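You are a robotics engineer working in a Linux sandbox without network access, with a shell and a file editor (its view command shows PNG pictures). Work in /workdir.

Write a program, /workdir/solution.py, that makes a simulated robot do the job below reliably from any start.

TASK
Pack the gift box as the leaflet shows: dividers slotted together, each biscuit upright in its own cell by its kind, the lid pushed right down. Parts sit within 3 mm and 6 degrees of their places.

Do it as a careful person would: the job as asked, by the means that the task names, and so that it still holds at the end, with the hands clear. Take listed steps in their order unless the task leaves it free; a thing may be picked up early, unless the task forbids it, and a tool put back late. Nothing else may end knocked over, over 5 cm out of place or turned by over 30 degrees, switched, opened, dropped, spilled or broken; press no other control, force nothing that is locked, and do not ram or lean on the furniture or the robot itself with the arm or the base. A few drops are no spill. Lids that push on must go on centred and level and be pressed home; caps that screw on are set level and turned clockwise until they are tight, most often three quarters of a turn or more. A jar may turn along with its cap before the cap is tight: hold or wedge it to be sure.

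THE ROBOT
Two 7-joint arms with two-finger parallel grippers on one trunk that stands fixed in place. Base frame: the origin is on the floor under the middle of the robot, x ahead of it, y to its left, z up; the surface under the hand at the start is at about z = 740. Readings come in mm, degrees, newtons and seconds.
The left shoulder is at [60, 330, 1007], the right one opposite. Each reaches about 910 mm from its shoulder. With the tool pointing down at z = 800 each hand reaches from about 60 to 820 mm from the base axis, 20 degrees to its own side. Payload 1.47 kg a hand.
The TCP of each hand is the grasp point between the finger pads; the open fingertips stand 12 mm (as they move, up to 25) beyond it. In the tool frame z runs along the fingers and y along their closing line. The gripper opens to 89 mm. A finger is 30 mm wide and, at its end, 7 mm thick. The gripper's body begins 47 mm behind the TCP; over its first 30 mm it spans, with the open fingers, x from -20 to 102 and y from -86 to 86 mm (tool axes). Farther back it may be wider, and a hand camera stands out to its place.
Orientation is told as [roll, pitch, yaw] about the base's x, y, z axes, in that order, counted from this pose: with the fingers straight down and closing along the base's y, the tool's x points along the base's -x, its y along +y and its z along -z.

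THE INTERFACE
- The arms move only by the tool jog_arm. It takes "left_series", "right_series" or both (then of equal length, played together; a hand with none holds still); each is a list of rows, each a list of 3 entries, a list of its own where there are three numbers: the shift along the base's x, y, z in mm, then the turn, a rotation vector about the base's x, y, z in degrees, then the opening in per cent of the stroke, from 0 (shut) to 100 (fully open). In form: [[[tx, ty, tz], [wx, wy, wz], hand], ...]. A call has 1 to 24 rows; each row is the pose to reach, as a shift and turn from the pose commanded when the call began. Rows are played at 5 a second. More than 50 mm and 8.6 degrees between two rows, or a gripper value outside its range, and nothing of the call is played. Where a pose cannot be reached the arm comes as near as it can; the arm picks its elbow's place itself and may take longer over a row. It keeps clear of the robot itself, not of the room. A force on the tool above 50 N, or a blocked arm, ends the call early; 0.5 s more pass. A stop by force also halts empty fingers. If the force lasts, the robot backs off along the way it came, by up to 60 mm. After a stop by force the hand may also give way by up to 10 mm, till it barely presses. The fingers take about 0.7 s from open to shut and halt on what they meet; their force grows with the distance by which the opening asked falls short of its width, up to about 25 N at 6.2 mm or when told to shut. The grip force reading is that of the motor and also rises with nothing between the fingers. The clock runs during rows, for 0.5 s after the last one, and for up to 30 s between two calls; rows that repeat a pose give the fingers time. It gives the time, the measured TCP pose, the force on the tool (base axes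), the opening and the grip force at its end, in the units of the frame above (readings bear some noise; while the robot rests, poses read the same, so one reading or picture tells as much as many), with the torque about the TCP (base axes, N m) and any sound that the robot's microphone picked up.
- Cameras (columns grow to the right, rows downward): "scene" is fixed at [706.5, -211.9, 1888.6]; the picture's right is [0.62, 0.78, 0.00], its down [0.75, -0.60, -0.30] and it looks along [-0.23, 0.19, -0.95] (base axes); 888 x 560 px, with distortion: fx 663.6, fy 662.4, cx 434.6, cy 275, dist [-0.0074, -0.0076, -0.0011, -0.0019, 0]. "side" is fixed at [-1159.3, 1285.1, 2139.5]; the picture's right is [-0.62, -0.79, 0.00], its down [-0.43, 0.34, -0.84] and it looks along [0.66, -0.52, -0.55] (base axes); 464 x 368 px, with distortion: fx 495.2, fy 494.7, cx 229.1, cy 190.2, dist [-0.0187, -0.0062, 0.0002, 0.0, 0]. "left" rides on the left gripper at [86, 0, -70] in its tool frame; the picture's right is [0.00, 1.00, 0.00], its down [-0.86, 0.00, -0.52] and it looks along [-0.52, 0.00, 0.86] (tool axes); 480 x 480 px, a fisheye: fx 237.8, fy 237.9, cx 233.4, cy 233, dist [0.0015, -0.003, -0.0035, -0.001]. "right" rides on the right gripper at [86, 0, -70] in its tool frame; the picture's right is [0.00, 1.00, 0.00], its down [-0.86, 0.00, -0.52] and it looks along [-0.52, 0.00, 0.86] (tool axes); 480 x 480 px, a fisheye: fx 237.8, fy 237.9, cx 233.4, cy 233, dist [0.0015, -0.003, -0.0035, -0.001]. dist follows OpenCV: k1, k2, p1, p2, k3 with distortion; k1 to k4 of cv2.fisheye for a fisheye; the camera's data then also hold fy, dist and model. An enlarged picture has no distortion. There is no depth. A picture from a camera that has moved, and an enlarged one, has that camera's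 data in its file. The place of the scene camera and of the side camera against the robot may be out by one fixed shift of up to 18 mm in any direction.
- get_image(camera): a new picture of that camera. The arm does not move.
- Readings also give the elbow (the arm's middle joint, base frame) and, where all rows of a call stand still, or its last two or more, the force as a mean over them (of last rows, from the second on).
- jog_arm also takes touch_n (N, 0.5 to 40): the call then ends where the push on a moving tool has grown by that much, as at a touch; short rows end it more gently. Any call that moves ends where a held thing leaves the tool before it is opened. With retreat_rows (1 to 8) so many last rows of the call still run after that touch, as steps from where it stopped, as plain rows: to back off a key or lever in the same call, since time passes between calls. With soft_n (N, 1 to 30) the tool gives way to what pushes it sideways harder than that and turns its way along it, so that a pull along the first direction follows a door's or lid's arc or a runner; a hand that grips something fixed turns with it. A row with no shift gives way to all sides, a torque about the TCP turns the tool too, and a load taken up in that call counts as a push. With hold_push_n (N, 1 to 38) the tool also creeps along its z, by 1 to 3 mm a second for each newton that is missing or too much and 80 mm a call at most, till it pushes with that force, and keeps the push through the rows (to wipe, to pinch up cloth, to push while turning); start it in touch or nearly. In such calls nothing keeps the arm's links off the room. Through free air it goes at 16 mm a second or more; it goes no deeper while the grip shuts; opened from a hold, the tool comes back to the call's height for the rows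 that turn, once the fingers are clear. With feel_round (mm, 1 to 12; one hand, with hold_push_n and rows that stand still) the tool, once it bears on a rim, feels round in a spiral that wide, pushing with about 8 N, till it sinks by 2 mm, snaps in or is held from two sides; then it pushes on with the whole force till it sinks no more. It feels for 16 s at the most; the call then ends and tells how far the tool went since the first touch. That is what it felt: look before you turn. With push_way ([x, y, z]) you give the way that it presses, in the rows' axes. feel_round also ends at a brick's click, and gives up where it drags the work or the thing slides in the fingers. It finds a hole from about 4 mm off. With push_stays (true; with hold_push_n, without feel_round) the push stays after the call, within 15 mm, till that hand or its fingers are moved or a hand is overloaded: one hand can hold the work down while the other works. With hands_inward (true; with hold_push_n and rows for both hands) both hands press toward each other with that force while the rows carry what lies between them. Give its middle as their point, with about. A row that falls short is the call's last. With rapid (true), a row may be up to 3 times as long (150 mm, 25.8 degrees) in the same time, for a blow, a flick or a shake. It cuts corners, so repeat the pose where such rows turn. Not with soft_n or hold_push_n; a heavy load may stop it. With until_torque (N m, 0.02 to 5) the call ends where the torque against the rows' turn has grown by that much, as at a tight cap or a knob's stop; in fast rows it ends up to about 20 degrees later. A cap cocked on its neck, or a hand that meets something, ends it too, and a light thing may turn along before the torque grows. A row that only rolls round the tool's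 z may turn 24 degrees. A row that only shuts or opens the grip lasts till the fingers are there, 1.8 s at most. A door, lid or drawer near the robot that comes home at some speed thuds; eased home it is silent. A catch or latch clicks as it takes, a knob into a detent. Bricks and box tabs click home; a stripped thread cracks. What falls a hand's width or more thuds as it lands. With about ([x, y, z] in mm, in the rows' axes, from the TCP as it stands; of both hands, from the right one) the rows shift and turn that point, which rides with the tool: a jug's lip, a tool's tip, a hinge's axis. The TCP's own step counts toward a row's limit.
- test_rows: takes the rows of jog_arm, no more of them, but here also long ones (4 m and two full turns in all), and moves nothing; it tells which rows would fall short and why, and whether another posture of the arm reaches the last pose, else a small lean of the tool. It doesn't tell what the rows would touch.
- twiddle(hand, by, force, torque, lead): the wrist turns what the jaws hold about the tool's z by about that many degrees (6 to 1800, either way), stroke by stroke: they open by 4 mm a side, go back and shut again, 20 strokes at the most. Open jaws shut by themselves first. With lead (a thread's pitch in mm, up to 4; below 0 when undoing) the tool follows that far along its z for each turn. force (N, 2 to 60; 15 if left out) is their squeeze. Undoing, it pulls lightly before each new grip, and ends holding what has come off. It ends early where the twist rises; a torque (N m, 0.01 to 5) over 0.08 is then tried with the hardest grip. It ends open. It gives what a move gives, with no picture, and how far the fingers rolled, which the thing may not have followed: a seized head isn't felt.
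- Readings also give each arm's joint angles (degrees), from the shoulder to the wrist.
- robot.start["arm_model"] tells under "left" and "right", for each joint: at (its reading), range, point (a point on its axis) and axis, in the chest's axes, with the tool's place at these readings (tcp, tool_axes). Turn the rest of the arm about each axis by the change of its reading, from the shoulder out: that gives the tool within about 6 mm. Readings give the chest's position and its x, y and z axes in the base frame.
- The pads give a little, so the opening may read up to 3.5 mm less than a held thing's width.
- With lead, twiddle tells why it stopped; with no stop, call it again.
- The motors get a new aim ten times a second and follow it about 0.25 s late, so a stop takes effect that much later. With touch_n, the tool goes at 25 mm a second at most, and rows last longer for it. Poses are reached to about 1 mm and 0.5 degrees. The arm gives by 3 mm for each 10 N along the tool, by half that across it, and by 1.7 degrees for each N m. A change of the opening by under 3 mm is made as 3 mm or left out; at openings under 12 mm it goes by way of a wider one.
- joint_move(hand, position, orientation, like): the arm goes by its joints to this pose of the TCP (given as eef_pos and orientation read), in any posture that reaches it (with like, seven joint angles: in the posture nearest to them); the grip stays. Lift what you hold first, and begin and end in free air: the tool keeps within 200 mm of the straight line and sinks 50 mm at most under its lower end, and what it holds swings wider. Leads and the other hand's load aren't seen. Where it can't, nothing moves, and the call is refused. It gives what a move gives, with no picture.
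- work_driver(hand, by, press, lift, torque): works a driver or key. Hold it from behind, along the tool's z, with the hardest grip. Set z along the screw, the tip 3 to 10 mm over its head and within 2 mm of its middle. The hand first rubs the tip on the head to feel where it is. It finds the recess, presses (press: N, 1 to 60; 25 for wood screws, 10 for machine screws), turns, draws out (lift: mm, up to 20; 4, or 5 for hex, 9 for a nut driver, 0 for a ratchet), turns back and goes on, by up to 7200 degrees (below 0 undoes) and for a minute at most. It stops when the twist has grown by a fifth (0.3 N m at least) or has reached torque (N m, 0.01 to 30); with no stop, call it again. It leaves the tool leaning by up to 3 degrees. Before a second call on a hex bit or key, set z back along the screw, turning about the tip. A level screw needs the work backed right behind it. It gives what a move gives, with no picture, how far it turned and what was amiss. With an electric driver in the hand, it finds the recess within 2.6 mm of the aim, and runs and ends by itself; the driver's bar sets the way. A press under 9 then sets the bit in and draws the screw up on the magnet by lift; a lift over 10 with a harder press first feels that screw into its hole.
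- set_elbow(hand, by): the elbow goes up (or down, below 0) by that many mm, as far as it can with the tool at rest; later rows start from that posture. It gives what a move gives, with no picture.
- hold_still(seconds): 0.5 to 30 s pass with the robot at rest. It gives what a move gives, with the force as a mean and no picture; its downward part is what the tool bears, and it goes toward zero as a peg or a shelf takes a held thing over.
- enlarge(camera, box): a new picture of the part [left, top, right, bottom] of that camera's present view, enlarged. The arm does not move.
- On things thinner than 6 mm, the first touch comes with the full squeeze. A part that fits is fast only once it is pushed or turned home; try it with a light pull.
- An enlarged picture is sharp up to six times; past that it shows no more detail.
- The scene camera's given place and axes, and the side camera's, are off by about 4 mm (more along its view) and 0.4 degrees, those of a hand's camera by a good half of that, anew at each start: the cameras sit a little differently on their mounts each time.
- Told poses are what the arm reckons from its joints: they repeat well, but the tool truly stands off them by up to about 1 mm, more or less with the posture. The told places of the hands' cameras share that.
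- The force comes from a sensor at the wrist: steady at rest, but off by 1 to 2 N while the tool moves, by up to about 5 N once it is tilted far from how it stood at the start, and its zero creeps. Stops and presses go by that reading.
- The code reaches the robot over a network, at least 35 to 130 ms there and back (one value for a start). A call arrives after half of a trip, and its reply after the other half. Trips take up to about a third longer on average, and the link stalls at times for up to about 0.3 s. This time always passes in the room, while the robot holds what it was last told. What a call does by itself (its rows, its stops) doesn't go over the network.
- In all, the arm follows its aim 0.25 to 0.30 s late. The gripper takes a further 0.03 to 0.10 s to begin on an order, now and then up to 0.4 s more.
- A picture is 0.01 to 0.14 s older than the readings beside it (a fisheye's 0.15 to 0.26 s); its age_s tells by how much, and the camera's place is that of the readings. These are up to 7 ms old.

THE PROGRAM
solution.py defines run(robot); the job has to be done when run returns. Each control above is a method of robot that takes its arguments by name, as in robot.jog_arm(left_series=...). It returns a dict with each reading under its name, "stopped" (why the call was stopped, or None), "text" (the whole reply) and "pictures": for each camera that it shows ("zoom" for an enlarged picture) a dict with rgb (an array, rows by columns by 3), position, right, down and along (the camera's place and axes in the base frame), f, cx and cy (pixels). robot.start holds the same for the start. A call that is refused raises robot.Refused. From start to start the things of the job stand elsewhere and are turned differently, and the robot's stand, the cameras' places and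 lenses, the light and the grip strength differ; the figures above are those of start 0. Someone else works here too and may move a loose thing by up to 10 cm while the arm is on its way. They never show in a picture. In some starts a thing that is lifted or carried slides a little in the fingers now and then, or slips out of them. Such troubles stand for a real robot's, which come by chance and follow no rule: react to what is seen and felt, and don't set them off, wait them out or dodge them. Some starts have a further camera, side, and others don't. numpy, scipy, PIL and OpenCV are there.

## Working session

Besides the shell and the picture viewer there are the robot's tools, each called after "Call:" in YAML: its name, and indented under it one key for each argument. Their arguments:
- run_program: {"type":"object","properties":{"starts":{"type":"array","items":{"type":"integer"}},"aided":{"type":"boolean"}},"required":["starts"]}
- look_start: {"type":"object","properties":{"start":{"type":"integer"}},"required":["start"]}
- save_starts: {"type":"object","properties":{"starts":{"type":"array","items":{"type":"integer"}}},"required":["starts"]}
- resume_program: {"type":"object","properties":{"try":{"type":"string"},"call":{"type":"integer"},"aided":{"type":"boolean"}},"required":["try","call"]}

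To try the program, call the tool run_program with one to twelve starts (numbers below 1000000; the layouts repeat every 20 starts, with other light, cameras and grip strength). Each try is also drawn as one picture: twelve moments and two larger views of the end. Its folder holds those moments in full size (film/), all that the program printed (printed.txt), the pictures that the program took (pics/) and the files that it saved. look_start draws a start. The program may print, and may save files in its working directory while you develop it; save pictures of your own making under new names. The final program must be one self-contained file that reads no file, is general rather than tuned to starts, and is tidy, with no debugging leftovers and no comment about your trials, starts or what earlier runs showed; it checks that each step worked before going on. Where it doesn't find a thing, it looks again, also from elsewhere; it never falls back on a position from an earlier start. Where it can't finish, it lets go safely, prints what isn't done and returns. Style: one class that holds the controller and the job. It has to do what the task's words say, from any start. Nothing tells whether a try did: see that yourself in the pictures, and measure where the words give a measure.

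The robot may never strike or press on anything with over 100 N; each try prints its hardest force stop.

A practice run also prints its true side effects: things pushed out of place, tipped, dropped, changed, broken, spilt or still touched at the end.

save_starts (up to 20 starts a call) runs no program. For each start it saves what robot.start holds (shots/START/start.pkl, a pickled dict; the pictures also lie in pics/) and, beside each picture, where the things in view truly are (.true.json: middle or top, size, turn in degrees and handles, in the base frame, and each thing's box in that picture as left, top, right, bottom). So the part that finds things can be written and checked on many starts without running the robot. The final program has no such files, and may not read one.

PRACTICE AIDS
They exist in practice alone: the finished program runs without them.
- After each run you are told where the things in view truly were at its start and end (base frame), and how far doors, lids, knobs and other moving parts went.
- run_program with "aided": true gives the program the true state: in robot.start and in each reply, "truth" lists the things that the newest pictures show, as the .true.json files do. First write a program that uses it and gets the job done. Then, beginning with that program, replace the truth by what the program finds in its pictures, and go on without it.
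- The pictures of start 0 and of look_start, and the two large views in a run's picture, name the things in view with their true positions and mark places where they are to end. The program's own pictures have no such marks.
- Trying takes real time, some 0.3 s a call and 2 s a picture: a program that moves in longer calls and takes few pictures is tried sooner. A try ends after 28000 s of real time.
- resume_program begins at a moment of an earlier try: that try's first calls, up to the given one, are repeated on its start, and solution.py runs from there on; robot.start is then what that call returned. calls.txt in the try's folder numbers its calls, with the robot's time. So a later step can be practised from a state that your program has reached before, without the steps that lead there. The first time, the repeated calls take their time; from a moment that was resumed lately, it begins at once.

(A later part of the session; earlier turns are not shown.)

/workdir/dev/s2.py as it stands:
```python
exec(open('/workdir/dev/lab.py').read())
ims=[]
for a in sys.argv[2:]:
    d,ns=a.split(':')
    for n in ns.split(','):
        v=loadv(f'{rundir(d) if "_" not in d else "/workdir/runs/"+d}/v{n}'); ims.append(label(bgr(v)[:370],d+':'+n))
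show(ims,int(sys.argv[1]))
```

Call:
run_program:
  starts: [142,150,145,147,149,151,152,153,154,155,158,159]
  aided: true

```text
start 142: the program ran to its end; ended at 431 s after 216 calls; force stops 0; side effects: none; picture: runs/027_start142/film.png
truly, at the start (base frame, mm): gift box middle [475.0, 91.0, 761.0], turned 177.0 degrees; long divider middle [299.0, -234.0, 762.0], turned -86.0 degrees; long divider middle [330.0, -232.0, 762.0], turned -86.0 degrees; short divider middle [361.0, -230.0, 762.0], turned -86.0 degrees; short divider middle [392.0, -228.0, 762.0], turned -86.0 degrees; short divider middle [423.0, -226.0, 762.0], turned -86.0 degrees; chocolate sandwich biscuit middle [285.0, 474.0, 762.0], turned -82.0 degrees; vanilla sandwich biscuit middle [350.0, 385.0, 766.0], turned 112.0 degrees; pistachio sandwich biscuit middle [323.0, 249.0, 766.0], turned -153.0 degrees; chocolate sandwich biscuit middle [407.0, 477.0, 766.0], turned -62.0 degrees; vanilla sandwich biscuit middle [426.0, 384.0, 766.0], turned -179.0 degrees; pistachio sandwich biscuit middle [427.0, 256.0, 766.0], turned 151.0 degrees; pistachio sandwich biscuit middle [501.0, 298.0, 766.0], turned -133.0 degrees; vanilla sandwich biscuit middle [502.0, 383.0, 766.0], turned -110.0 degrees; chocolate sandwich biscuit middle [503.0, 468.0, 766.0], turned -87.0 degrees; pistachio sandwich biscuit middle [609.0, 328.0, 766.0], turned -90.0 degrees
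truly, at the end (base frame, mm): gift box middle [476.0, 91.0, 761.0], turned 178.0 degrees; long divider middle [474.0, 66.0, 756.0], turned -2.0 degrees; long divider middle [370.0, -143.0, 758.0], turned -83.0 degrees; short divider middle [363.0, -230.0, 762.0], turned -86.0 degrees; short divider middle [394.0, -228.0, 762.0], turned -86.0 degrees; short divider middle [425.0, -226.0, 762.0], turned -86.0 degrees; vanilla sandwich biscuit middle [350.0, 385.0, 766.0], turned 112.0 degrees; pistachio sandwich biscuit middle [323.0, 249.0, 766.0], turned -153.0 degrees; chocolate sandwich biscuit middle [407.0, 477.0, 766.0], turned -62.0 degrees; vanilla sandwich biscuit middle [426.0, 384.0, 766.0], turned -179.0 degrees; pistachio sandwich biscuit middle [427.0, 256.0, 766.0], turned 151.0 degrees; pistachio sandwich biscuit middle [501.0, 298.0, 766.0], turned -133.0 degrees; vanilla sandwich biscuit middle [502.0, 383.0, 766.0], turned -110.0 degrees; pistachio sandwich biscuit middle [609.0, 328.0, 766.0], turned -90.0 degrees; vanilla sandwich biscuit middle [609.0, 398.0, 766.0], turned 113.0 degrees; chocolate sandwich biscuit middle [579.0, 467.0, 766.0], turned -18.0 degrees
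Not done: dividers, biscuits, lid (a divider does not go in).

start 150: the program ran to its end; ended at 881 s after 613 calls; force stops 0; side effects: none; picture: runs/027_start150/film.png
truly, at the start (base frame, mm): gift box middle [581.0, -1.0, 761.0], turned -91.0 degrees; long divider middle [399.0, -296.0, 762.0], turned -90.0 degrees; long divider middle [430.0, -297.0, 762.0], turned -90.0 degrees; short divider middle [461.0, -297.0, 762.0], turned -90.0 degrees; short divider middle [492.0, -297.0, 762.0], turned -90.0 degrees; short divider middle [523.0, -297.0, 762.0], turned -90.0 degrees; chocolate sandwich biscuit middle [451.0, 375.0, 766.0], turned 90.0 degrees; vanilla sandwich biscuit middle [451.0, 290.0, 766.0], turned 113.0 degrees; pistachio sandwich biscuit middle [429.0, 169.0, 766.0], turned -143.0 degrees; chocolate sandwich biscuit middle [537.0, 365.0, 766.0], turned 177.0 degrees; vanilla sandwich biscuit middle [530.0, 270.0, 766.0], turned -110.0 degrees; pistachio sandwich biscuit middle [525.0, 160.0, 766.0], turned 137.0 degrees; pistachio sandwich biscuit middle [597.0, 159.0, 766.0], turned 8.0 degrees; vanilla sandwich biscuit middle [603.0, 290.0, 766.0], turned -109.0 degrees; chocolate sandwich biscuit middle [597.0, 422.0, 766.0], turned 2.0 degrees; pistachio sandwich biscuit middle [705.0, 136.0, 761.0], turned 101.0 degrees
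truly, at the end (base frame, mm): gift box middle [583.0, 0.0, 761.0], turned -91.0 degrees; long divider middle [609.0, 0.0, 756.0], turned -91.0 degrees; long divider middle [557.0, 1.0, 756.0], turned -91.0 degrees; short divider middle [585.0, 52.0, 756.0], turned -1.0 degrees; short divider middle [583.0, -51.0, 756.0], turned -2.0 degrees; short divider middle [583.0, 0.0, 756.0], turned -1.0 degrees; chocolate sandwich biscuit middle [534.0, 77.0, 760.0], turned 73.0 degrees; vanilla sandwich biscuit middle [585.0, 77.0, 760.0], turned 108.0 degrees; pistachio sandwich biscuit middle [532.0, -25.0, 760.0], turned 144.0 degrees; chocolate sandwich biscuit middle [636.0, 76.0, 760.0], turned 174.0 degrees; vanilla sandwich biscuit middle [581.0, -76.0, 760.0], turned -105.0 degrees; pistachio sandwich biscuit middle [635.0, 24.0, 760.0], turned 84.0 degrees; pistachio sandwich biscuit middle [583.0, 26.0, 760.0], turned 25.0 degrees; vanilla sandwich biscuit middle [533.0, 26.0, 760.0], turned 165.0 degrees; chocolate sandwich biscuit middle [530.0, -75.0, 760.0], turned -45.0 degrees; pistachio sandwich biscuit middle [584.0, -26.0, 760.0], turned 102.0 degrees

start 145: the program ran to its end; ended at 858 s after 593 calls; force stops 0; side effects: none; picture: runs/027_start145/film.png
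truly, at the start (base frame, mm): gift box middle [512.0, 45.0, 761.0], turned -81.0 degrees; long divider middle [289.0, -265.0, 762.0], turned -86.0 degrees; long divider middle [320.0, -263.0, 762.0], turned -86.0 degrees; short divider middle [351.0, -261.0, 762.0], turned -86.0 degrees; short divider middle [382.0, -259.0, 762.0], turned -86.0 degrees; short divider middle [413.0, -257.0, 762.0], turned -86.0 degrees; chocolate sandwich biscuit middle [356.0, 442.0, 766.0], turned -129.0 degrees; vanilla sandwich biscuit middle [332.0, 372.0, 766.0], turned -113.0 degrees; pistachio sandwich biscuit middle [338.0, 254.0, 766.0], turned -15.0 degrees; chocolate sandwich biscuit middle [427.0, 425.0, 766.0], turned 159.0 degrees; vanilla sandwich biscuit middle [427.0, 340.0, 766.0], turned -178.0 degrees; pistachio sandwich biscuit middle [427.0, 255.0, 766.0], turned -155.0 degrees; pistachio sandwich biscuit middle [503.0, 255.0, 766.0], turned -132.0 degrees; vanilla sandwich biscuit middle [503.0, 340.0, 766.0], turned -109.0 degrees; chocolate sandwich biscuit middle [535.0, 455.0, 766.0], turned 13.0 degrees; pistachio sandwich biscuit middle [570.0, 204.0, 766.0], turned 1.0 degrees
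truly, at the end (base frame, mm): gift box middle [514.0, 39.0, 761.0], turned -81.0 degrees; long divider middle [540.0, 44.0, 756.0], turned -81.0 degrees; long divider middle [489.0, 36.0, 756.0], turned -81.0 degrees; short divider middle [506.0, 91.0, 756.0], turned 9.0 degrees; short divider middle [515.0, 39.0, 756.0], turned 9.0 degrees; short divider middle [522.0, -11.0, 756.0], turned 9.0 degrees; chocolate sandwich biscuit middle [475.0, -45.0, 760.0], turned -159.0 degrees; vanilla sandwich biscuit middle [568.0, 22.0, 760.0], turned 153.0 degrees; pistachio sandwich biscuit middle [517.0, 14.0, 760.0], turned -76.0 degrees; chocolate sandwich biscuit middle [453.0, 108.0, 760.0], turned 141.0 degrees; vanilla sandwich biscuit middle [525.0, -37.0, 760.0], turned 177.0 degrees; pistachio sandwich biscuit middle [561.0, 72.0, 760.0], turned 134.0 degrees; pistachio sandwich biscuit middle [468.0, 5.0, 760.0], turned 155.0 degrees; vanilla sandwich biscuit middle [503.0, 114.0, 760.0], turned -97.0 degrees; chocolate sandwich biscuit middle [552.0, 123.0, 760.0], turned -2.0 degrees; pistachio sandwich biscuit middle [509.0, 64.0, 760.0], turned 24.0 degrees

start 147: the program ran to its end; ended at 1011 s after 709 calls; force stops 2, the hardest at 50 N; side effects: none; picture: runs/027_start147/film.png
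truly, at the start (base frame, mm): gift box middle [506.0, 16.0, 761.0], turned -157.0 degrees; long divider middle [307.0, -261.0, 762.0], turned -91.0 degrees; long divider middle [338.0, -261.0, 762.0], turned -91.0 degrees; short divider middle [369.0, -261.0, 762.0], turned -91.0 degrees; short divider middle [400.0, -262.0, 762.0], turned -91.0 degrees; short divider middle [431.0, -262.0, 762.0], turned -91.0 degrees; chocolate sandwich biscuit middle [303.0, 386.0, 766.0], turned -114.0 degrees; vanilla sandwich biscuit middle [347.0, 301.0, 766.0], turned 32.0 degrees; pistachio sandwich biscuit middle [351.0, 205.0, 766.0], turned 136.0 degrees; chocolate sandwich biscuit middle [437.0, 406.0, 766.0], turned -126.0 degrees; vanilla sandwich biscuit middle [427.0, 290.0, 766.0], turned -178.0 degrees; pistachio sandwich biscuit middle [427.0, 205.0, 766.0], turned -155.0 degrees; pistachio sandwich biscuit middle [503.0, 205.0, 766.0], turned -132.0 degrees; vanilla sandwich biscuit middle [503.0, 290.0, 766.0], turned -109.0 degrees; chocolate sandwich biscuit middle [503.0, 375.0, 766.0], turned -86.0 degrees; pistachio sandwich biscuit middle [609.0, 191.0, 766.0], turned -56.0 degrees
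truly, at the end (base frame, mm): gift box middle [481.0, -2.0, 761.0], turned -155.0 degrees; long divider middle [493.0, -25.0, 756.0], turned -155.0 degrees; long divider middle [471.0, 22.0, 756.0], turned -155.0 degrees; short divider middle [435.0, -24.0, 756.0], turned -66.0 degrees; short divider middle [481.0, -1.0, 756.0], turned -65.0 degrees; short divider middle [528.0, 21.0, 756.0], turned -65.0 degrees; chocolate sandwich biscuit middle [433.0, -81.0, 760.0], turned -119.0 degrees; vanilla sandwich biscuit middle [482.0, 55.0, 760.0], turned 69.0 degrees; pistachio sandwich biscuit middle [504.0, 9.0, 760.0], turned 92.0 degrees; chocolate sandwich biscuit middle [572.0, -17.0, 760.0], turned 156.0 degrees; vanilla sandwich biscuit middle [412.0, -34.0, 760.0], turned 129.0 degrees; pistachio sandwich biscuit middle [525.0, -38.0, 760.0], turned -109.0 degrees; pistachio sandwich biscuit middle [437.0, 33.0, 760.0], turned -86.0 degrees; vanilla sandwich biscuit middle [551.0, 29.0, 760.0], turned -171.0 degrees; chocolate sandwich biscuit middle [529.0, 77.0, 760.0], turned -91.0 degrees; pistachio sandwich biscuit middle [458.0, -12.0, 760.0], turned -108.0 degrees

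start 149: the program ran to its end; ended at 1071 s after 736 calls; force stops 0; side effects: none; picture: runs/027_start149/film.png
truly, at the start (base frame, mm): gift box middle [572.0, 84.0, 761.0], turned -92.0 degrees; long divider middle [405.0, -190.0, 762.0], turned -90.0 degrees; long divider middle [436.0, -190.0, 762.0], turned -90.0 degrees; short divider middle [467.0, -190.0, 762.0], turned -90.0 degrees; short divider middle [498.0, -190.0, 762.0], turned -90.0 degrees; short divider middle [529.0, -190.0, 762.0], turned -90.0 degrees; chocolate sandwich biscuit middle [431.0, 482.0, 766.0], turned 100.0 degrees; vanilla sandwich biscuit middle [445.0, 395.0, 766.0], turned 111.0 degrees; pistachio sandwich biscuit middle [442.0, 243.0, 762.0], turned 8.0 degrees; chocolate sandwich biscuit middle [524.0, 476.0, 766.0], turned 157.0 degrees; vanilla sandwich biscuit middle [520.0, 392.0, 766.0], turned 180.0 degrees; pistachio sandwich biscuit middle [517.0, 307.0, 766.0], turned -157.0 degrees; pistachio sandwich biscuit middle [592.0, 276.0, 766.0], turned -73.0 degrees; vanilla sandwich biscuit middle [596.0, 388.0, 766.0], turned -111.0 degrees; chocolate sandwich biscuit middle [595.0, 515.0, 766.0], turned 158.0 degrees; pistachio sandwich biscuit middle [671.0, 253.0, 766.0], turned 70.0 degrees
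truly, at the end (base frame, mm): gift box middle [573.0, 84.0, 761.0], turned -92.0 degrees; long divider middle [599.0, 84.0, 756.0], turned -92.0 degrees; long divider middle [548.0, 86.0, 756.0], turned -92.0 degrees; short divider middle [574.0, 85.0, 756.0], turned -2.0 degrees; short divider middle [576.0, 136.0, 756.0], turned -2.0 degrees; short divider middle [571.0, 34.0, 756.0], turned -2.0 degrees; chocolate sandwich biscuit middle [626.0, 158.0, 760.0], turned 73.0 degrees; vanilla sandwich biscuit middle [570.0, 8.0, 760.0], turned 102.0 degrees; pistachio sandwich biscuit middle [523.0, 61.0, 760.0], turned -82.0 degrees; chocolate sandwich biscuit middle [526.0, 163.0, 760.0], turned 151.0 degrees; vanilla sandwich biscuit middle [575.0, 160.0, 760.0], turned 171.0 degrees; pistachio sandwich biscuit middle [624.0, 107.0, 760.0], turned -72.0 degrees; pistachio sandwich biscuit middle [573.0, 110.0, 760.0], turned -78.0 degrees; vanilla sandwich biscuit middle [523.0, 112.0, 760.0], turned -35.0 degrees; chocolate sandwich biscuit middle [619.0, 6.0, 760.0], turned 85.0 degrees; pistachio sandwich biscuit middle [572.0, 60.0, 760.0], turned 73.0 degrees
Not done: a biscuit may be off the middle of its cell.
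Not done: a biscuit may be off the middle of its cell.

start 151: the program ran to its end; ended at 780 s after 552 calls; force stops 0; side effects: none; picture: runs/027_start151/film.png
truly, at the start (base frame, mm): gift box middle [535.0, 14.0, 761.0], turned -95.0 degrees; long divider middle [286.0, -272.0, 762.0], turned -93.0 degrees; long divider middle [317.0, -273.0, 762.0], turned -93.0 degrees; short divider middle [348.0, -275.0, 762.0], turned -93.0 degrees; short divider middle [379.0, -277.0, 762.0], turned -93.0 degrees; short divider middle [410.0, -278.0, 762.0], turned -93.0 degrees; chocolate sandwich biscuit middle [310.0, 393.0, 766.0], turned -76.0 degrees; vanilla sandwich biscuit middle [351.0, 290.0, 766.0], turned 113.0 degrees; pistachio sandwich biscuit middle [326.0, 192.0, 766.0], turned 134.0 degrees; chocolate sandwich biscuit middle [437.0, 369.0, 766.0], turned -83.0 degrees; vanilla sandwich biscuit middle [427.0, 290.0, 766.0], turned -178.0 degrees; pistachio sandwich biscuit middle [427.0, 205.0, 766.0], turned -155.0 degrees; pistachio sandwich biscuit middle [503.0, 205.0, 766.0], turned -132.0 degrees; vanilla sandwich biscuit middle [503.0, 290.0, 766.0], turned -109.0 degrees; chocolate sandwich biscuit middle [503.0, 375.0, 766.0], turned -86.0 degrees; pistachio sandwich biscuit middle [596.0, 169.0, 766.0], turned 3.0 degrees
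truly, at the end (base frame, mm): gift box middle [536.0, 14.0, 761.0], turned -95.0 degrees; long divider middle [562.0, 13.0, 756.0], turned -95.0 degrees; long divider middle [511.0, 17.0, 756.0], turned -95.0 degrees; short divider middle [541.0, 66.0, 756.0], turned -5.0 degrees; short divider middle [533.0, -37.0, 756.0], turned -4.0 degrees; short divider middle [537.0, 15.0, 756.0], turned -5.0 degrees; chocolate sandwich biscuit middle [480.0, -58.0, 760.0], turned -90.0 degrees; vanilla sandwich biscuit middle [585.0, -15.0, 760.0], turned 28.0 degrees; pistachio sandwich biscuit middle [534.0, -12.0, 760.0], turned 162.0 degrees; chocolate sandwich biscuit middle [493.0, 95.0, 760.0], turned -144.0 degrees; vanilla sandwich biscuit middle [530.0, -61.0, 760.0], turned -169.0 degrees; pistachio sandwich biscuit middle [589.0, 35.0, 760.0], turned -50.0 degrees; pistachio sandwich biscuit middle [483.0, -7.0, 760.0], turned 156.0 degrees; vanilla sandwich biscuit middle [544.0, 91.0, 760.0], turned -109.0 degrees; chocolate sandwich biscuit middle [594.0, 86.0, 760.0], turned -105.0 degrees; pistachio sandwich biscuit middle [539.0, 40.0, 760.0], turned 12.0 degrees

start 152: the program ran to its end; ended at 460 s after 281 calls; force stops 0; side effects: none; picture: runs/027_start152/film.png
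truly, at the start (base frame, mm): gift box middle [485.0, 6.0, 761.0], turned -7.0 degrees; long divider middle [290.0, -289.0, 762.0], turned -93.0 degrees; long divider middle [321.0, -290.0, 762.0], turned -93.0 degrees; short divider middle [352.0, -292.0, 762.0], turned -93.0 degrees; short divider middle [383.0, -294.0, 762.0], turned -93.0 degrees; short divider middle [414.0, -295.0, 762.0], turned -93.0 degrees; chocolate sandwich biscuit middle [281.0, 377.0, 761.0], turned 100.0 degrees; vanilla sandwich biscuit middle [348.0, 314.0, 766.0], turned 83.0 degrees; pistachio sandwich biscuit middle [337.0, 179.0, 766.0], turned -44.0 degrees; chocolate sandwich biscuit middle [421.0, 381.0, 766.0], turned 111.0 degrees; vanilla sandwich biscuit middle [427.0, 290.0, 766.0], turned -178.0 degrees; pistachio sandwich biscuit middle [430.0, 164.0, 766.0], turned -80.0 degrees; pistachio sandwich biscuit middle [503.0, 205.0, 766.0], turned -132.0 degrees; vanilla sandwich biscuit middle [503.0, 290.0, 766.0], turned -109.0 degrees; chocolate sandwich biscuit middle [503.0, 375.0, 766.0], turned -86.0 degrees; pistachio sandwich biscuit middle [579.0, 205.0, 766.0], turned -63.0 degrees
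truly, at the end (base frame, mm): gift box middle [488.0, 3.0, 761.0], turned -6.0 degrees; long divider middle [485.0, -22.0, 756.0], turned -6.0 degrees; long divider middle [490.0, 29.0, 756.0], turned -6.0 degrees; short divider middle [436.0, 9.0, 756.0], turned -97.0 degrees; short divider middle [539.0, -2.0, 756.0], turned -97.0 degrees; short divider middle [488.0, 3.0, 756.0], turned -97.0 degrees; chocolate sandwich biscuit middle [281.0, 377.0, 761.0], turned 100.0 degrees; vanilla sandwich biscuit middle [348.0, 314.0, 766.0], turned 83.0 degrees; pistachio sandwich biscuit middle [337.0, 179.0, 766.0], turned -44.0 degrees; chocolate sandwich biscuit middle [421.0, 381.0, 766.0], turned 111.0 degrees; vanilla sandwich biscuit middle [427.0, 290.0, 766.0], turned -178.0 degrees; pistachio sandwich biscuit middle [430.0, 164.0, 766.0], turned -80.0 degrees; pistachio sandwich biscuit middle [503.0, 205.0, 766.0], turned -132.0 degrees; vanilla sandwich biscuit middle [503.0, 290.0, 766.0], turned -109.0 degrees; chocolate sandwich biscuit middle [397.0, -38.0, 764.0], turned 127.0 degrees; pistachio sandwich biscuit middle [579.0, 205.0, 766.0], turned -63.0 degrees
Not done: biscuits, lid (a biscuit has fallen into the box and does not come out).

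start 153: the program ran to its end; ended at 903 s after 534 calls; force stops 0; side effects: none; picture: runs/027_start153/film.png
truly, at the start (base frame, mm): gift box middle [423.0, 53.0, 761.0], turned 168.0 degrees; long divider middle [255.0, -260.0, 762.0], turned -91.0 degrees; long divider middle [286.0, -261.0, 762.0], turned -91.0 degrees; short divider middle [317.0, -261.0, 762.0], turned -91.0 degrees; short divider middle [348.0, -262.0, 762.0], turned -91.0 degrees; short divider middle [379.0, -263.0, 762.0], turned -91.0 degrees; chocolate sandwich biscuit middle [288.0, 407.0, 766.0], turned 89.0 degrees; vanilla sandwich biscuit middle [287.0, 322.0, 766.0], turned 112.0 degrees; pistachio sandwich biscuit middle [263.0, 230.0, 766.0], turned -109.0 degrees; chocolate sandwich biscuit middle [367.0, 427.0, 766.0], turned -129.0 degrees; vanilla sandwich biscuit middle [372.0, 359.0, 766.0], turned 15.0 degrees; pistachio sandwich biscuit middle [362.0, 236.0, 766.0], turned -156.0 degrees; pistachio sandwich biscuit middle [443.0, 224.0, 766.0], turned -49.0 degrees; vanilla sandwich biscuit middle [439.0, 320.0, 766.0], turned -110.0 degrees; chocolate sandwich biscuit middle [440.0, 405.0, 766.0], turned -87.0 degrees; pistachio sandwich biscuit middle [549.0, 213.0, 766.0], turned 90.0 degrees
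truly, at the end (base frame, mm): gift box middle [427.0, 52.0, 761.0], turned 169.0 degrees; long divider middle [423.0, 26.0, 756.0], turned -11.0 degrees; long divider middle [433.0, 77.0, 756.0], turned -11.0 degrees; short divider middle [377.0, 62.0, 756.0], turned -101.0 degrees; short divider middle [427.0, 51.0, 756.0], turned -101.0 degrees; short divider middle [377.0, -263.0, 762.0], turned -91.0 degrees; chocolate sandwich biscuit middle [288.0, 407.0, 766.0], turned 89.0 degrees; vanilla sandwich biscuit middle [287.0, 322.0, 766.0], turned 112.0 degrees; pistachio sandwich biscuit middle [263.0, 230.0, 766.0], turned -109.0 degrees; chocolate sandwich biscuit middle [367.0, 427.0, 766.0], turned -129.0 degrees; vanilla sandwich biscuit middle [372.0, 359.0, 766.0], turned 15.0 degrees; pistachio sandwich biscuit middle [362.0, 236.0, 766.0], turned -156.0 degrees; pistachio sandwich biscuit middle [443.0, 224.0, 766.0], turned -49.0 degrees; vanilla sandwich biscuit middle [439.0, 320.0, 766.0], turned -110.0 degrees; chocolate sandwich biscuit middle [440.0, 405.0, 766.0], turned -87.0 degrees; pistachio sandwich biscuit middle [549.0, 213.0, 766.0], turned 90.0 degrees
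Not done: dividers, biscuits, lid (a divider does not go in).

start 154: the program ran to its end; ended at 534 s after 273 calls; force stops 0; side effects: none; picture: runs/027_start154/film.png
truly, at the start (base frame, mm): gift box middle [553.0, 107.0, 761.0], turned -86.0 degrees; long divider middle [344.0, -215.0, 762.0], turned -87.0 degrees; long divider middle [375.0, -213.0, 762.0], turned -87.0 degrees; short divider middle [406.0, -212.0, 762.0], turned -87.0 degrees; short divider middle [437.0, -210.0, 762.0], turned -87.0 degrees; short divider middle [468.0, -208.0, 762.0], turned -87.0 degrees; chocolate sandwich biscuit middle [377.0, 500.0, 766.0], turned -83.0 degrees; vanilla sandwich biscuit middle [356.0, 411.0, 766.0], turned -17.0 degrees; pistachio sandwich biscuit middle [374.0, 237.0, 762.0], turned 10.0 degrees; chocolate sandwich biscuit middle [446.0, 514.0, 766.0], turned 83.0 degrees; vanilla sandwich biscuit middle [451.0, 376.0, 766.0], turned 103.0 degrees; pistachio sandwich biscuit middle [466.0, 262.0, 766.0], turned -22.0 degrees; pistachio sandwich biscuit middle [537.0, 307.0, 766.0], turned -130.0 degrees; vanilla sandwich biscuit middle [535.0, 392.0, 766.0], turned -107.0 degrees; chocolate sandwich biscuit middle [533.0, 477.0, 766.0], turned -84.0 degrees; pistachio sandwich biscuit middle [640.0, 289.0, 766.0], turned 164.0 degrees
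truly, at the end (base frame, mm): gift box middle [555.0, 108.0, 761.0], turned -86.0 degrees; long divider middle [440.0, -66.0, 753.0], turned -85.0 degrees; long divider middle [529.0, 106.0, 756.0], turned -86.0 degrees; short divider middle [406.0, -212.0, 762.0], turned -87.0 degrees; short divider middle [437.0, -210.0, 762.0], turned -87.0 degrees; short divider middle [468.0, -208.0, 762.0], turned -87.0 degrees; chocolate sandwich biscuit middle [377.0, 500.0, 766.0], turned -83.0 degrees; vanilla sandwich biscuit middle [356.0, 411.0, 766.0], turned -17.0 degrees; pistachio sandwich biscuit middle [374.0, 237.0, 762.0], turned 10.0 degrees; chocolate sandwich biscuit middle [446.0, 514.0, 766.0], turned 83.0 degrees; vanilla sandwich biscuit middle [451.0, 376.0, 766.0], turned 103.0 degrees; pistachio sandwich biscuit middle [466.0, 262.0, 766.0], turned -22.0 degrees; pistachio sandwich biscuit middle [537.0, 307.0, 766.0], turned -130.0 degrees; vanilla sandwich biscuit middle [535.0, 392.0, 766.0], turned -107.0 degrees; chocolate sandwich biscuit middle [533.0, 477.0, 766.0], turned -84.0 degrees; pistachio sandwich biscuit middle [640.0, 289.0, 766.0], turned 164.0 degrees
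Not done: dividers, biscuits, lid (a divider does not go in).

start 155: the program ran to its end; ended at 783 s after 421 calls; force stops 0; side effects: none; picture: runs/027_start155/film.png
truly, at the start (base frame, mm): gift box middle [537.0, -21.0, 761.0], turned -110.0 degrees; long divider middle [291.0, -335.0, 762.0], turned -85.0 degrees; long divider middle [321.0, -332.0, 762.0], turned -85.0 degrees; short divider middle [352.0, -329.0, 762.0], turned -85.0 degrees; short divider middle [383.0, -327.0, 762.0], turned -85.0 degrees; short divider middle [414.0, -324.0, 762.0], turned -85.0 degrees; chocolate sandwich biscuit middle [303.0, 401.0, 766.0], turned -111.0 degrees; vanilla sandwich biscuit middle [319.0, 255.0, 766.0], turned -26.0 degrees; pistachio sandwich biscuit middle [298.0, 137.0, 761.0], turned -19.0 degrees; chocolate sandwich biscuit middle [413.0, 373.0, 766.0], turned 157.0 degrees; vanilla sandwich biscuit middle [410.0, 288.0, 766.0], turned -180.0 degrees; pistachio sandwich biscuit middle [381.0, 164.0, 766.0], turned -50.0 degrees; pistachio sandwich biscuit middle [467.0, 195.0, 766.0], turned -113.0 degrees; vanilla sandwich biscuit middle [486.0, 286.0, 766.0], turned -111.0 degrees; chocolate sandwich biscuit middle [488.0, 485.0, 756.0], turned -165.0 degrees; pistachio sandwich biscuit middle [588.0, 179.0, 766.0], turned 40.0 degrees
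truly, at the end (base frame, mm): gift box middle [536.0, -23.0, 761.0], turned -110.0 degrees; long divider middle [561.0, -33.0, 756.0], turned -110.0 degrees; long divider middle [512.0, -15.0, 756.0], turned -110.0 degrees; short divider middle [536.0, -23.0, 756.0], turned -20.0 degrees; short divider middle [554.0, 25.0, 756.0], turned -20.0 degrees; short divider middle [483.0, -241.0, 751.0], turned -78.0 degrees; chocolate sandwich biscuit middle [303.0, 401.0, 766.0], turned -111.0 degrees; vanilla sandwich biscuit middle [319.0, 255.0, 766.0], turned -26.0 degrees; pistachio sandwich biscuit middle [298.0, 137.0, 761.0], turned -19.0 degrees; chocolate sandwich biscuit middle [413.0, 373.0, 766.0], turned 157.0 degrees; vanilla sandwich biscuit middle [410.0, 288.0, 766.0], turned -180.0 degrees; pistachio sandwich biscuit middle [381.0, 164.0, 766.0], turned -50.0 degrees; pistachio sandwich biscuit middle [467.0, 195.0, 766.0], turned -113.0 degrees; vanilla sandwich biscuit middle [486.0, 286.0, 766.0], turned -111.0 degrees; chocolate sandwich biscuit middle [488.0, 485.0, 756.0], turned -165.0 degrees; pistachio sandwich biscuit middle [588.0, 179.0, 766.0], turned 40.0 degrees
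Not done: dividers, biscuits, lid (a divider does not go in).

start 158: the program ran to its end; ended at 725 s after 514 calls; force stops 0; side effects: none; picture: runs/027_start158/film.png
truly, at the start (base frame, mm): gift box middle [477.0, -34.0, 761.0], turned -92.0 degrees; long divider middle [347.0, -303.0, 762.0], turned -95.0 degrees; long divider middle [378.0, -306.0, 762.0], turned -95.0 degrees; short divider middle [409.0, -308.0, 762.0], turned -95.0 degrees; short divider middle [439.0, -311.0, 762.0], turned -95.0 degrees; short divider middle [470.0, -313.0, 762.0], turned -95.0 degrees; chocolate sandwich biscuit middle [379.0, 419.0, 766.0], turned 135.0 degrees; vanilla sandwich biscuit middle [386.0, 304.0, 766.0], turned 14.0 degrees; pistachio sandwich biscuit middle [366.0, 152.0, 766.0], turned 40.0 degrees; chocolate sandwich biscuit middle [455.0, 349.0, 766.0], turned 16.0 degrees; vanilla sandwich biscuit middle [464.0, 288.0, 766.0], turned -180.0 degrees; pistachio sandwich biscuit middle [461.0, 203.0, 766.0], turned -157.0 degrees; pistachio sandwich biscuit middle [537.0, 200.0, 766.0], turned -134.0 degrees; vanilla sandwich biscuit middle [540.0, 285.0, 766.0], turned -111.0 degrees; chocolate sandwich biscuit middle [527.0, 404.0, 766.0], turned 4.0 degrees; pistachio sandwich biscuit middle [613.0, 198.0, 766.0], turned -65.0 degrees
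truly, at the end (base frame, mm): gift box middle [481.0, -33.0, 761.0], turned -92.0 degrees; long divider middle [506.0, -33.0, 756.0], turned -92.0 degrees; long divider middle [455.0, -31.0, 756.0], turned -92.0 degrees; short divider middle [480.0, -33.0, 756.0], turned -2.0 degrees; short divider middle [482.0, 19.0, 756.0], turned -2.0 degrees; short divider middle [479.0, -84.0, 756.0], turned -2.0 degrees; chocolate sandwich biscuit middle [427.0, -108.0, 760.0], turned 103.0 degrees; vanilla sandwich biscuit middle [430.0, -6.0, 760.0], turned -77.0 degrees; pistachio sandwich biscuit middle [482.0, -8.0, 760.0], turned 72.0 degrees; chocolate sandwich biscuit middle [432.0, 45.0, 760.0], turned 13.0 degrees; vanilla sandwich biscuit middle [483.0, 43.0, 760.0], turned 178.0 degrees; pistachio sandwich biscuit middle [429.0, -56.0, 760.0], turned 135.0 degrees; pistachio sandwich biscuit middle [533.0, -10.0, 760.0], turned 156.0 degrees; vanilla sandwich biscuit middle [477.0, -109.0, 760.0], turned -111.0 degrees; chocolate sandwich biscuit middle [534.0, 41.0, 760.0], turned -13.0 degrees; pistachio sandwich biscuit middle [480.0, -60.0, 760.0], turned -55.0 degrees

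start 159: the program ran to its end; ended at 837 s after 576 calls; force stops 0; side effects: none; picture: runs/027_start159/film.png
truly, at the start (base frame, mm): gift box middle [506.0, 103.0, 761.0], turned -167.0 degrees; long divider middle [299.0, -240.0, 762.0], turned -89.0 degrees; long divider middle [330.0, -239.0, 762.0], turned -89.0 degrees; short divider middle [361.0, -239.0, 762.0], turned -89.0 degrees; short divider middle [392.0, -238.0, 762.0], turned -89.0 degrees; short divider middle [423.0, -238.0, 762.0], turned -89.0 degrees; chocolate sandwich biscuit middle [318.0, 482.0, 766.0], turned 58.0 degrees; vanilla sandwich biscuit middle [351.0, 390.0, 766.0], turned 113.0 degrees; pistachio sandwich biscuit middle [347.0, 237.0, 762.0], turned 173.0 degrees; chocolate sandwich biscuit middle [418.0, 520.0, 766.0], turned 173.0 degrees; vanilla sandwich biscuit middle [427.0, 390.0, 766.0], turned -178.0 degrees; pistachio sandwich biscuit middle [415.0, 290.0, 766.0], turned -18.0 degrees; pistachio sandwich biscuit middle [503.0, 305.0, 766.0], turned -132.0 degrees; vanilla sandwich biscuit middle [503.0, 390.0, 766.0], turned -109.0 degrees; chocolate sandwich biscuit middle [503.0, 475.0, 766.0], turned -86.0 degrees; pistachio sandwich biscuit middle [595.0, 289.0, 766.0], turned 69.0 degrees
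truly, at the end (base frame, mm): gift box middle [507.0, 104.0, 761.0], turned -167.0 degrees; long divider middle [514.0, 79.0, 756.0], turned 13.0 degrees; long divider middle [502.0, 130.0, 756.0], turned 13.0 degrees; short divider middle [558.0, 116.0, 756.0], turned -77.0 degrees; short divider middle [508.0, 104.0, 756.0], turned -77.0 degrees; short divider middle [458.0, 93.0, 756.0], turned -77.0 degrees; chocolate sandwich biscuit middle [422.0, 137.0, 760.0], turned 27.0 degrees; vanilla sandwich biscuit middle [519.0, 159.0, 760.0], turned 120.0 degrees; pistachio sandwich biscuit middle [532.0, 109.0, 760.0], turned 179.0 degrees; chocolate sandwich biscuit middle [594.0, 72.0, 760.0], turned 153.0 degrees; vanilla sandwich biscuit middle [432.0, 87.0, 760.0], turned 93.0 degrees; pistachio sandwich biscuit middle [543.0, 60.0, 760.0], turned 0.0 degrees; pistachio sandwich biscuit middle [471.0, 147.0, 760.0], turned -124.0 degrees; vanilla sandwich biscuit middle [581.0, 122.0, 760.0], turned 163.0 degrees; chocolate sandwich biscuit middle [569.0, 170.0, 760.0], turned -88.0 degrees; pistachio sandwich biscuit middle [482.0, 98.0, 760.0], turned 85.0 degrees
```

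```bash
cd /workdir; python3 dev/res.py 027 | cut -c1-420
```

```text
142 off  n0 DROP0.3@74 insertD-@77 sz-@131 sz-@155 sz-@178 sz-@208 sz-@236 sz-@273 sz-@310 sz-@349 sz-@388 sz-@426 ERR@426 drags0 Not done: dividers, biscuits, lid (a divider does not go in).
145 off 2.0 1.8 1.5 n10 DROP1.0@142 insertD-@146 scoopD@156 scoopD-@165 scoopD@178 drags8 
147 off 1.7 1.5 1.5 n10 DROP0.4@172 insertD-@175 scoopD@228 scoopD-@254 scoopD@283 scoopD-@309 scoopD@334 scoopD-@356 scoopD@390 turnD-@432 takeB-@567 clear_box@571 drags6 
149 off 2.4 2.2 1.9 n10 DROP0.9@215 insertD-@219 scoopD@232 takeB-@317 clear_box@321 takeB-@431 clear_box@434 takeB-@467 clear_box@470 takeB-@506 clear_box@509 drags19 Not done: a biscuit may be off the middle of its cell.
Not done: a biscuit may be off the middle of
150 off 1.5 1.0 1.0 n10 DROP0.01@71 takeD-@73 DROP0.15@165 insertD-@167 scoopD@216 scoopD-@228 takeD-@252 takeD-@281 drags9 
151 off 1.4 1.0 0.9 n10 DROP0.8@172 takeD-@174 drags12 
152 off 9.4 n1 DROP0.3@71 takeD-@73 DROP0.5@202 insertD-@204 clear_box@322 shiftB@331 takeB-@343 shiftB@353 takeB-@365 shiftB@375 takeB-@386 shiftB@396 takeB-@408 shiftB@418 takeB-@430 shiftB@440 takeB-@454 ERR@454 drags0 Not done: biscuits, lid (a biscuit has fallen into the box and does not come out).
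153 off  n0 SLIP@68 insertD-@71 DROP0.6@95 takeD-@97 takeD-@221 takeD-@287 DROP0.3@309 takeD-@311 takeD-@348 takeD-@417 takeD-@456 takeD-@507 takeD-@567 sz-@622 sz-@672 sz-@723 sz-@773 takeD-@848 sz-@898 ERR@898 drags0 Not done: dividers, biscuits, lid (a divider does not go in).
154 off  n0 DROP0.3@75 insertD-@77 SLIP@103 insertD-@104 sz-@122 sz-@142 sz-@165 sz-@188 sz-@250 sz-@272 sz-@297 sz-@323 sz-@351 sz-@377 sz-@406 sz-@446 sz-@488 sz-@529 ERR@529 drags0 Not done: dividers, biscuits, lid (a divider does not go in).
155 off  n0 DROP0.6@103 insertD-@107 scoopD@124 SLIP@212 insertD-@213 DROP0.01@236 takeD-@238 scoopD@323 scoopD-@332 scoopD@359 scoopD-@367 scoopD@390 SLIP@396 scoopD-@399 sz-@448 sz-@502 sz-@561 sz-@618 sz-@670 sz-@725 sz-@777 ERR@777 drags0 Not done: dividers, biscuits, lid (a divider does not go in).
158 off 2.1 1.2 1.1 n10 DROP1.0@72 insertD-@75 drags5 
159 off 2.2 2.1 1.5 n10 DROP0.4@177 insertD-@179 scoopD@239 drags12 
```

View /workdir/v/m.png

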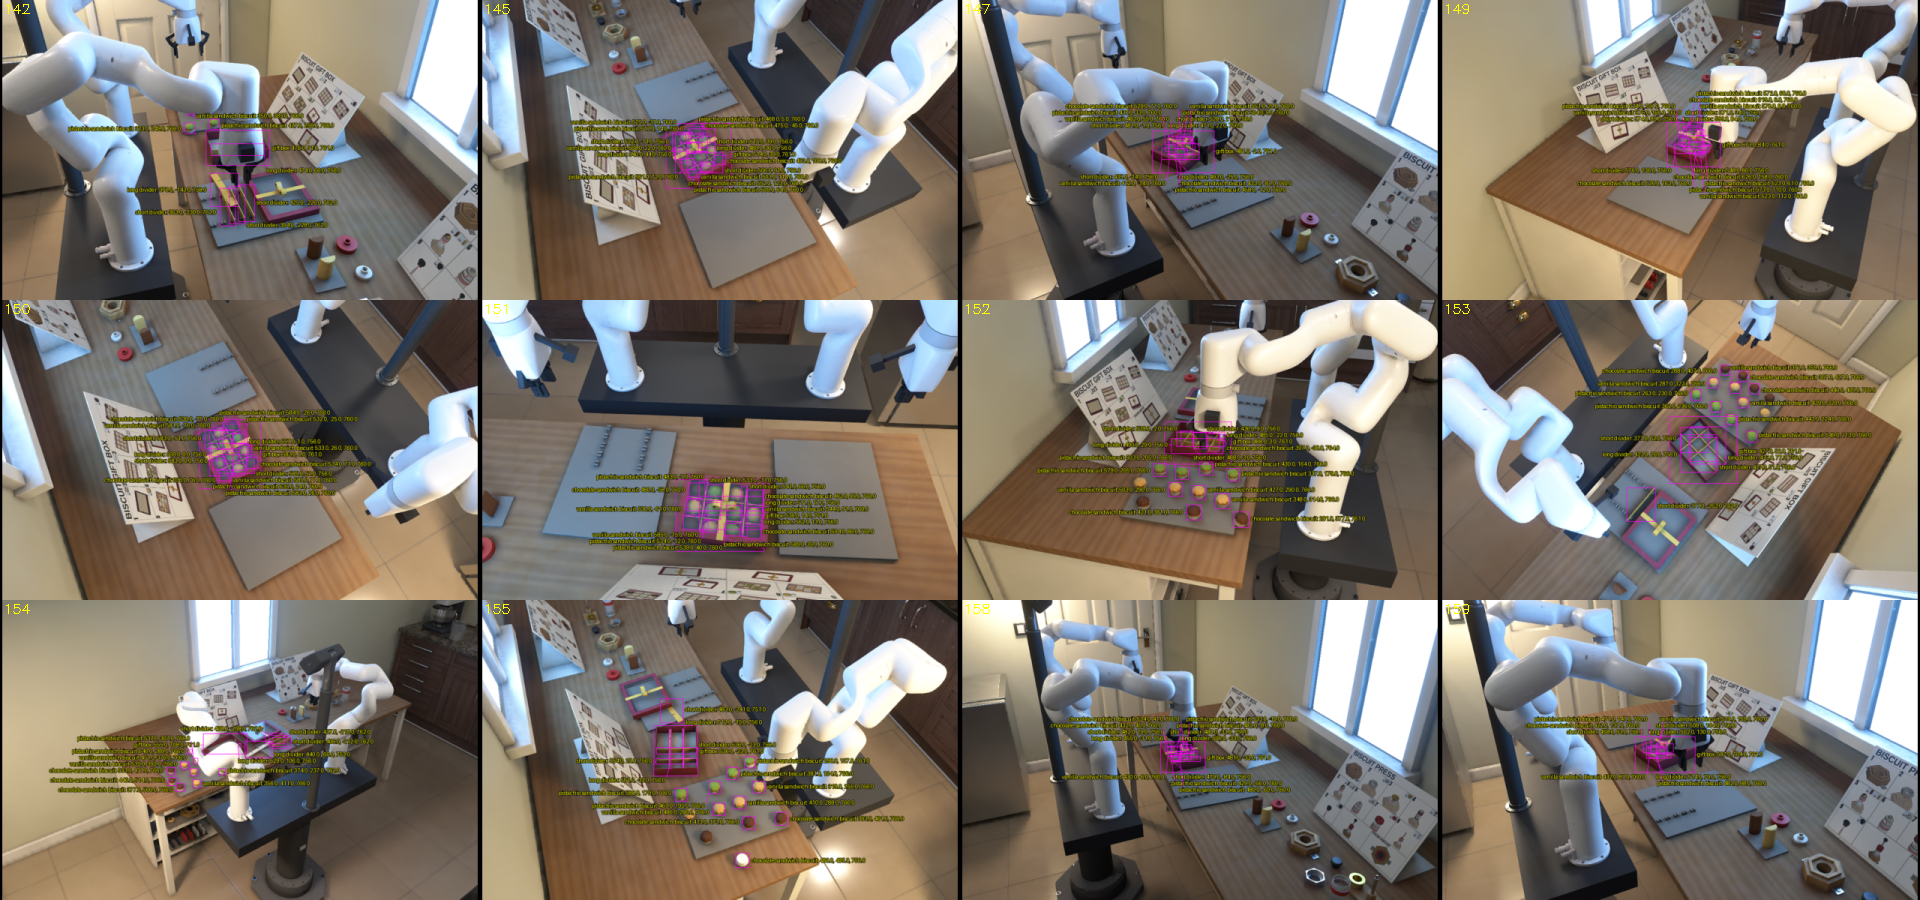

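```bash
cd /workdir && for s in 142 154 155; do grep "size_up_divider" runs/027_start$s/log.txt | cut -c1-130 | head -24; echo; done
```

```text
  66.8   size_up_divider [v12 v13 v14] 204.00 T(330.2 -229.8 762.0|-87.0 t0.0) = T(331.1 -231.2 761.4|-86.8 t0.5)
  95.4   size_up_divider [v17 v18 v19] 204.00 T(300.5 -232.3 762.0|-87.0 t0.0) = T(300.6 -232.7 761.6|-86.8 t0.3)
 131.5   size_up_divider [v23 v24 v25] 204.00 T(385.7 -201.3 762.0|-82.5 t0.0) = None
 155.1   size_up_divider [v29 v30 v31] 204.00 T(384.5 -198.4 762.0|-81.0 t0.0) = None
 178.1   size_up_divider [v35 v36 v37] 204.00 T(367.0 -198.6 762.0|-91.5 t0.0) = None
 208.4   size_up_divider [v42 v43 v44] 204.00 T(372.7 -144.2 762.0|-85.5 t0.0) = None
 236.0   size_up_divider [v49 v50 v51] 204.00 T(370.8 -145.5 762.0|-87.0 t0.0) = None
 273.3   size_up_divider [v57 v58 v59] 204.00 T(362.0 -210.5 762.0|-87.0 t0.0) = None
 310.1   size_up_divider [v65 v66 v67] 204.00 T(370.3 -145.2 762.0|-87.0 t0.0) = None
 349.9   size_up_divider [v73 v74 v75] 204.00 T(372.5 -242.3 762.0|-99.0 t0.0) = None
 388.4   size_up_divider [v81 v82 v83] 204.00 T(386.3 -197.8 762.0|-82.5 t0.0) = None
 426.4   size_up_divider [v89 v90 v91] 204.00 T(392.9 -234.9 762.0|-84.0 t0.0) = None

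  67.7   size_up_divider [v12 v13 v14] 204.00 T(372.9 -213.0 762.0|-87.0 t0.0) = T(374.8 -213.4 762.0|-86.6 t0.9)
  94.9   size_up_divider [v17 v18 v19] 204.00 T(342.3 -214.1 762.0|-87.0 t0.0) = T(343.3 -214.9 761.8|-86.5 t0.3)
 122.1   size_up_divider [v22 v23 v24] 204.00 T(461.6 -184.7 762.0|-84.0 t0.0) = None
 142.5   size_up_divider [v27 v28 v29] 204.00 T(435.2 -189.3 762.0|-87.0 t0.0) = None
 165.5   size_up_divider [v33 v34 v35] 204.00 T(463.7 -187.5 762.0|-84.0 t0.0) = None
 188.3   size_up_divider [v39 v40 v41] 204.00 T(435.6 -185.5 762.0|-88.5 t0.0) = None
 218.3   size_up_divider [v46 v47 v48] 204.00 T(421.5 -125.8 762.0|-87.0 t0.0) = T(419.4 -119.5 762.0|-85.9 t0.8)
 250.0   size_up_divider [v52 v53 v54] 204.00 T(435.3 -186.7 762.0|-87.0 t0.0) = None
 272.7   size_up_divider [v58 v59 v60] 204.00 T(463.2 -183.3 762.0|-82.5 t0.0) = None
 297.4   size_up_divider [v64 v65 v66] 204.00 T(435.3 -189.7 762.0|-87.0 t0.0) = None
 323.1   size_up_divider [v70 v71 v72] 204.00 T(462.1 -182.6 762.0|-82.5 t0.0) = None
 351.1   size_up_divider [v77 v78 v79] 204.00 T(440.7 -66.8 762.0|-85.5 t0.0) = None
 377.8   size_up_divider [v84 v85 v86] 204.00 T(440.9 -68.5 762.0|-85.5 t0.0) = None
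 406.5   size_up_divider [v91 v92 v93] 204.00 T(435.2 -188.5 762.0|-88.5 t0.0) = None
 446.9   size_up_divider [v99 v100 v101] 204.00 T(440.6 -68.4 762.0|-85.5 t0.0) = None
 488.0   size_up_divider [v107 v108 v109] 204.00 T(435.4 -187.1 762.0|-87.0 t0.0) = None
 529.0   size_up_divider [v115 v116 v117] 204.00 T(434.2 -154.6 762.0|-87.0 t0.0) = None

  63.1   size_up_divider [v12 v13 v14] 204.00 T(321.1 -333.1 762.0|-85.5 t0.0) = T(321.4 -331.6 761.0|-85.2 t0.5)
  96.2   size_up_divider [v18 v19 v20] 204.00 T(288.1 -335.9 762.0|-84.0 t0.0) = T(290.4 -333.8 762.2|-85.2 t0.1)
 124.0   size_up_divider [v23 v24 v25] 204.00 T(451.0 -186.9 762.0|-102.0 t0.0) = T(449.3 -176.9 769.6|-87.3 t88.7)
 204.9   size_up_divider [v32 v33 v34] 153.00 T(412.1 -324.5 762.0|-85.5 t0.0) = T(414.3 -323.2 761.4|-85.2 t1.1)
 230.8   size_up_divider [v37 v38 v39] 153.00 T(381.9 -327.4 762.0|-85.5 t0.0) = T(383.3 -326.4 760.7|-85.3 t0.9)
 256.1   size_up_divider [v42 v43 v44] 153.00 T(350.6 -329.7 762.0|-84.0 t0.0) = T(352.4 -329.1 761.2|-85.3 t0.3)
 287.1   size_up_divider [v48 v49 v50] 153.00 T(382.7 -327.5 762.0|-85.5 t0.0) = T(383.3 -326.1 761.1|-85.7 t0.6)
 323.7   size_up_divider [v55 v56 v57] 153.00 T(432.3 -253.1 762.0|-70.5 t0.0) = T(433.4 -254.2 751.0|110.3 t90.0)
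 359.5   size_up_divider [v62 v63 v64] 153.00 T(448.2 -240.4 762.0|-73.5 t0.0) = T(448.9 -249.1 750.7|-72.4 t88.7)
 390.1   size_up_divider [v68 v69 v70] 153.00 T(457.2 -246.5 762.0|-79.5 t0.0) = T(459.7 -245.9 751.1|103.0 t89.5)
 448.2   size_up_divider [v78 v79 v80] 153.00 T(325.2 580.5 762.0|163.5 t0.0) = None
 502.8   size_up_divider [v88 v89 v90] 153.00 T(190.1 523.2 762.0|90.0 t0.0) = None
 561.7   size_up_divider [v98 v99 v100] 153.00 T(205.5 508.0 762.0|91.5 t0.0) = None
 618.4   size_up_divider [v108 v109 v110] 153.00 T(653.0 587.6 762.0|-168.0 t0.0) = None
 670.1   size_up_divider [v118 v119 v120] 153.00 T(213.4 524.3 762.0|-111.0 t0.0) = None
 725.2   size_up_divider [v128 v129 v130] 153.00 T(764.8 595.0 762.0|-180.0 t0.0) = None
 777.7   size_up_divider [v138 v139 v140] 153.00 T(764.5 572.7 762.0|-180.0 t0.0) = None
```

```bash
cd /workdir && python3 dev/s2.py 4 027_start142:42,43,44,40 027_start154:77,78,79,75 027_start155:71,72,73,74
```

```text
(no output)
```

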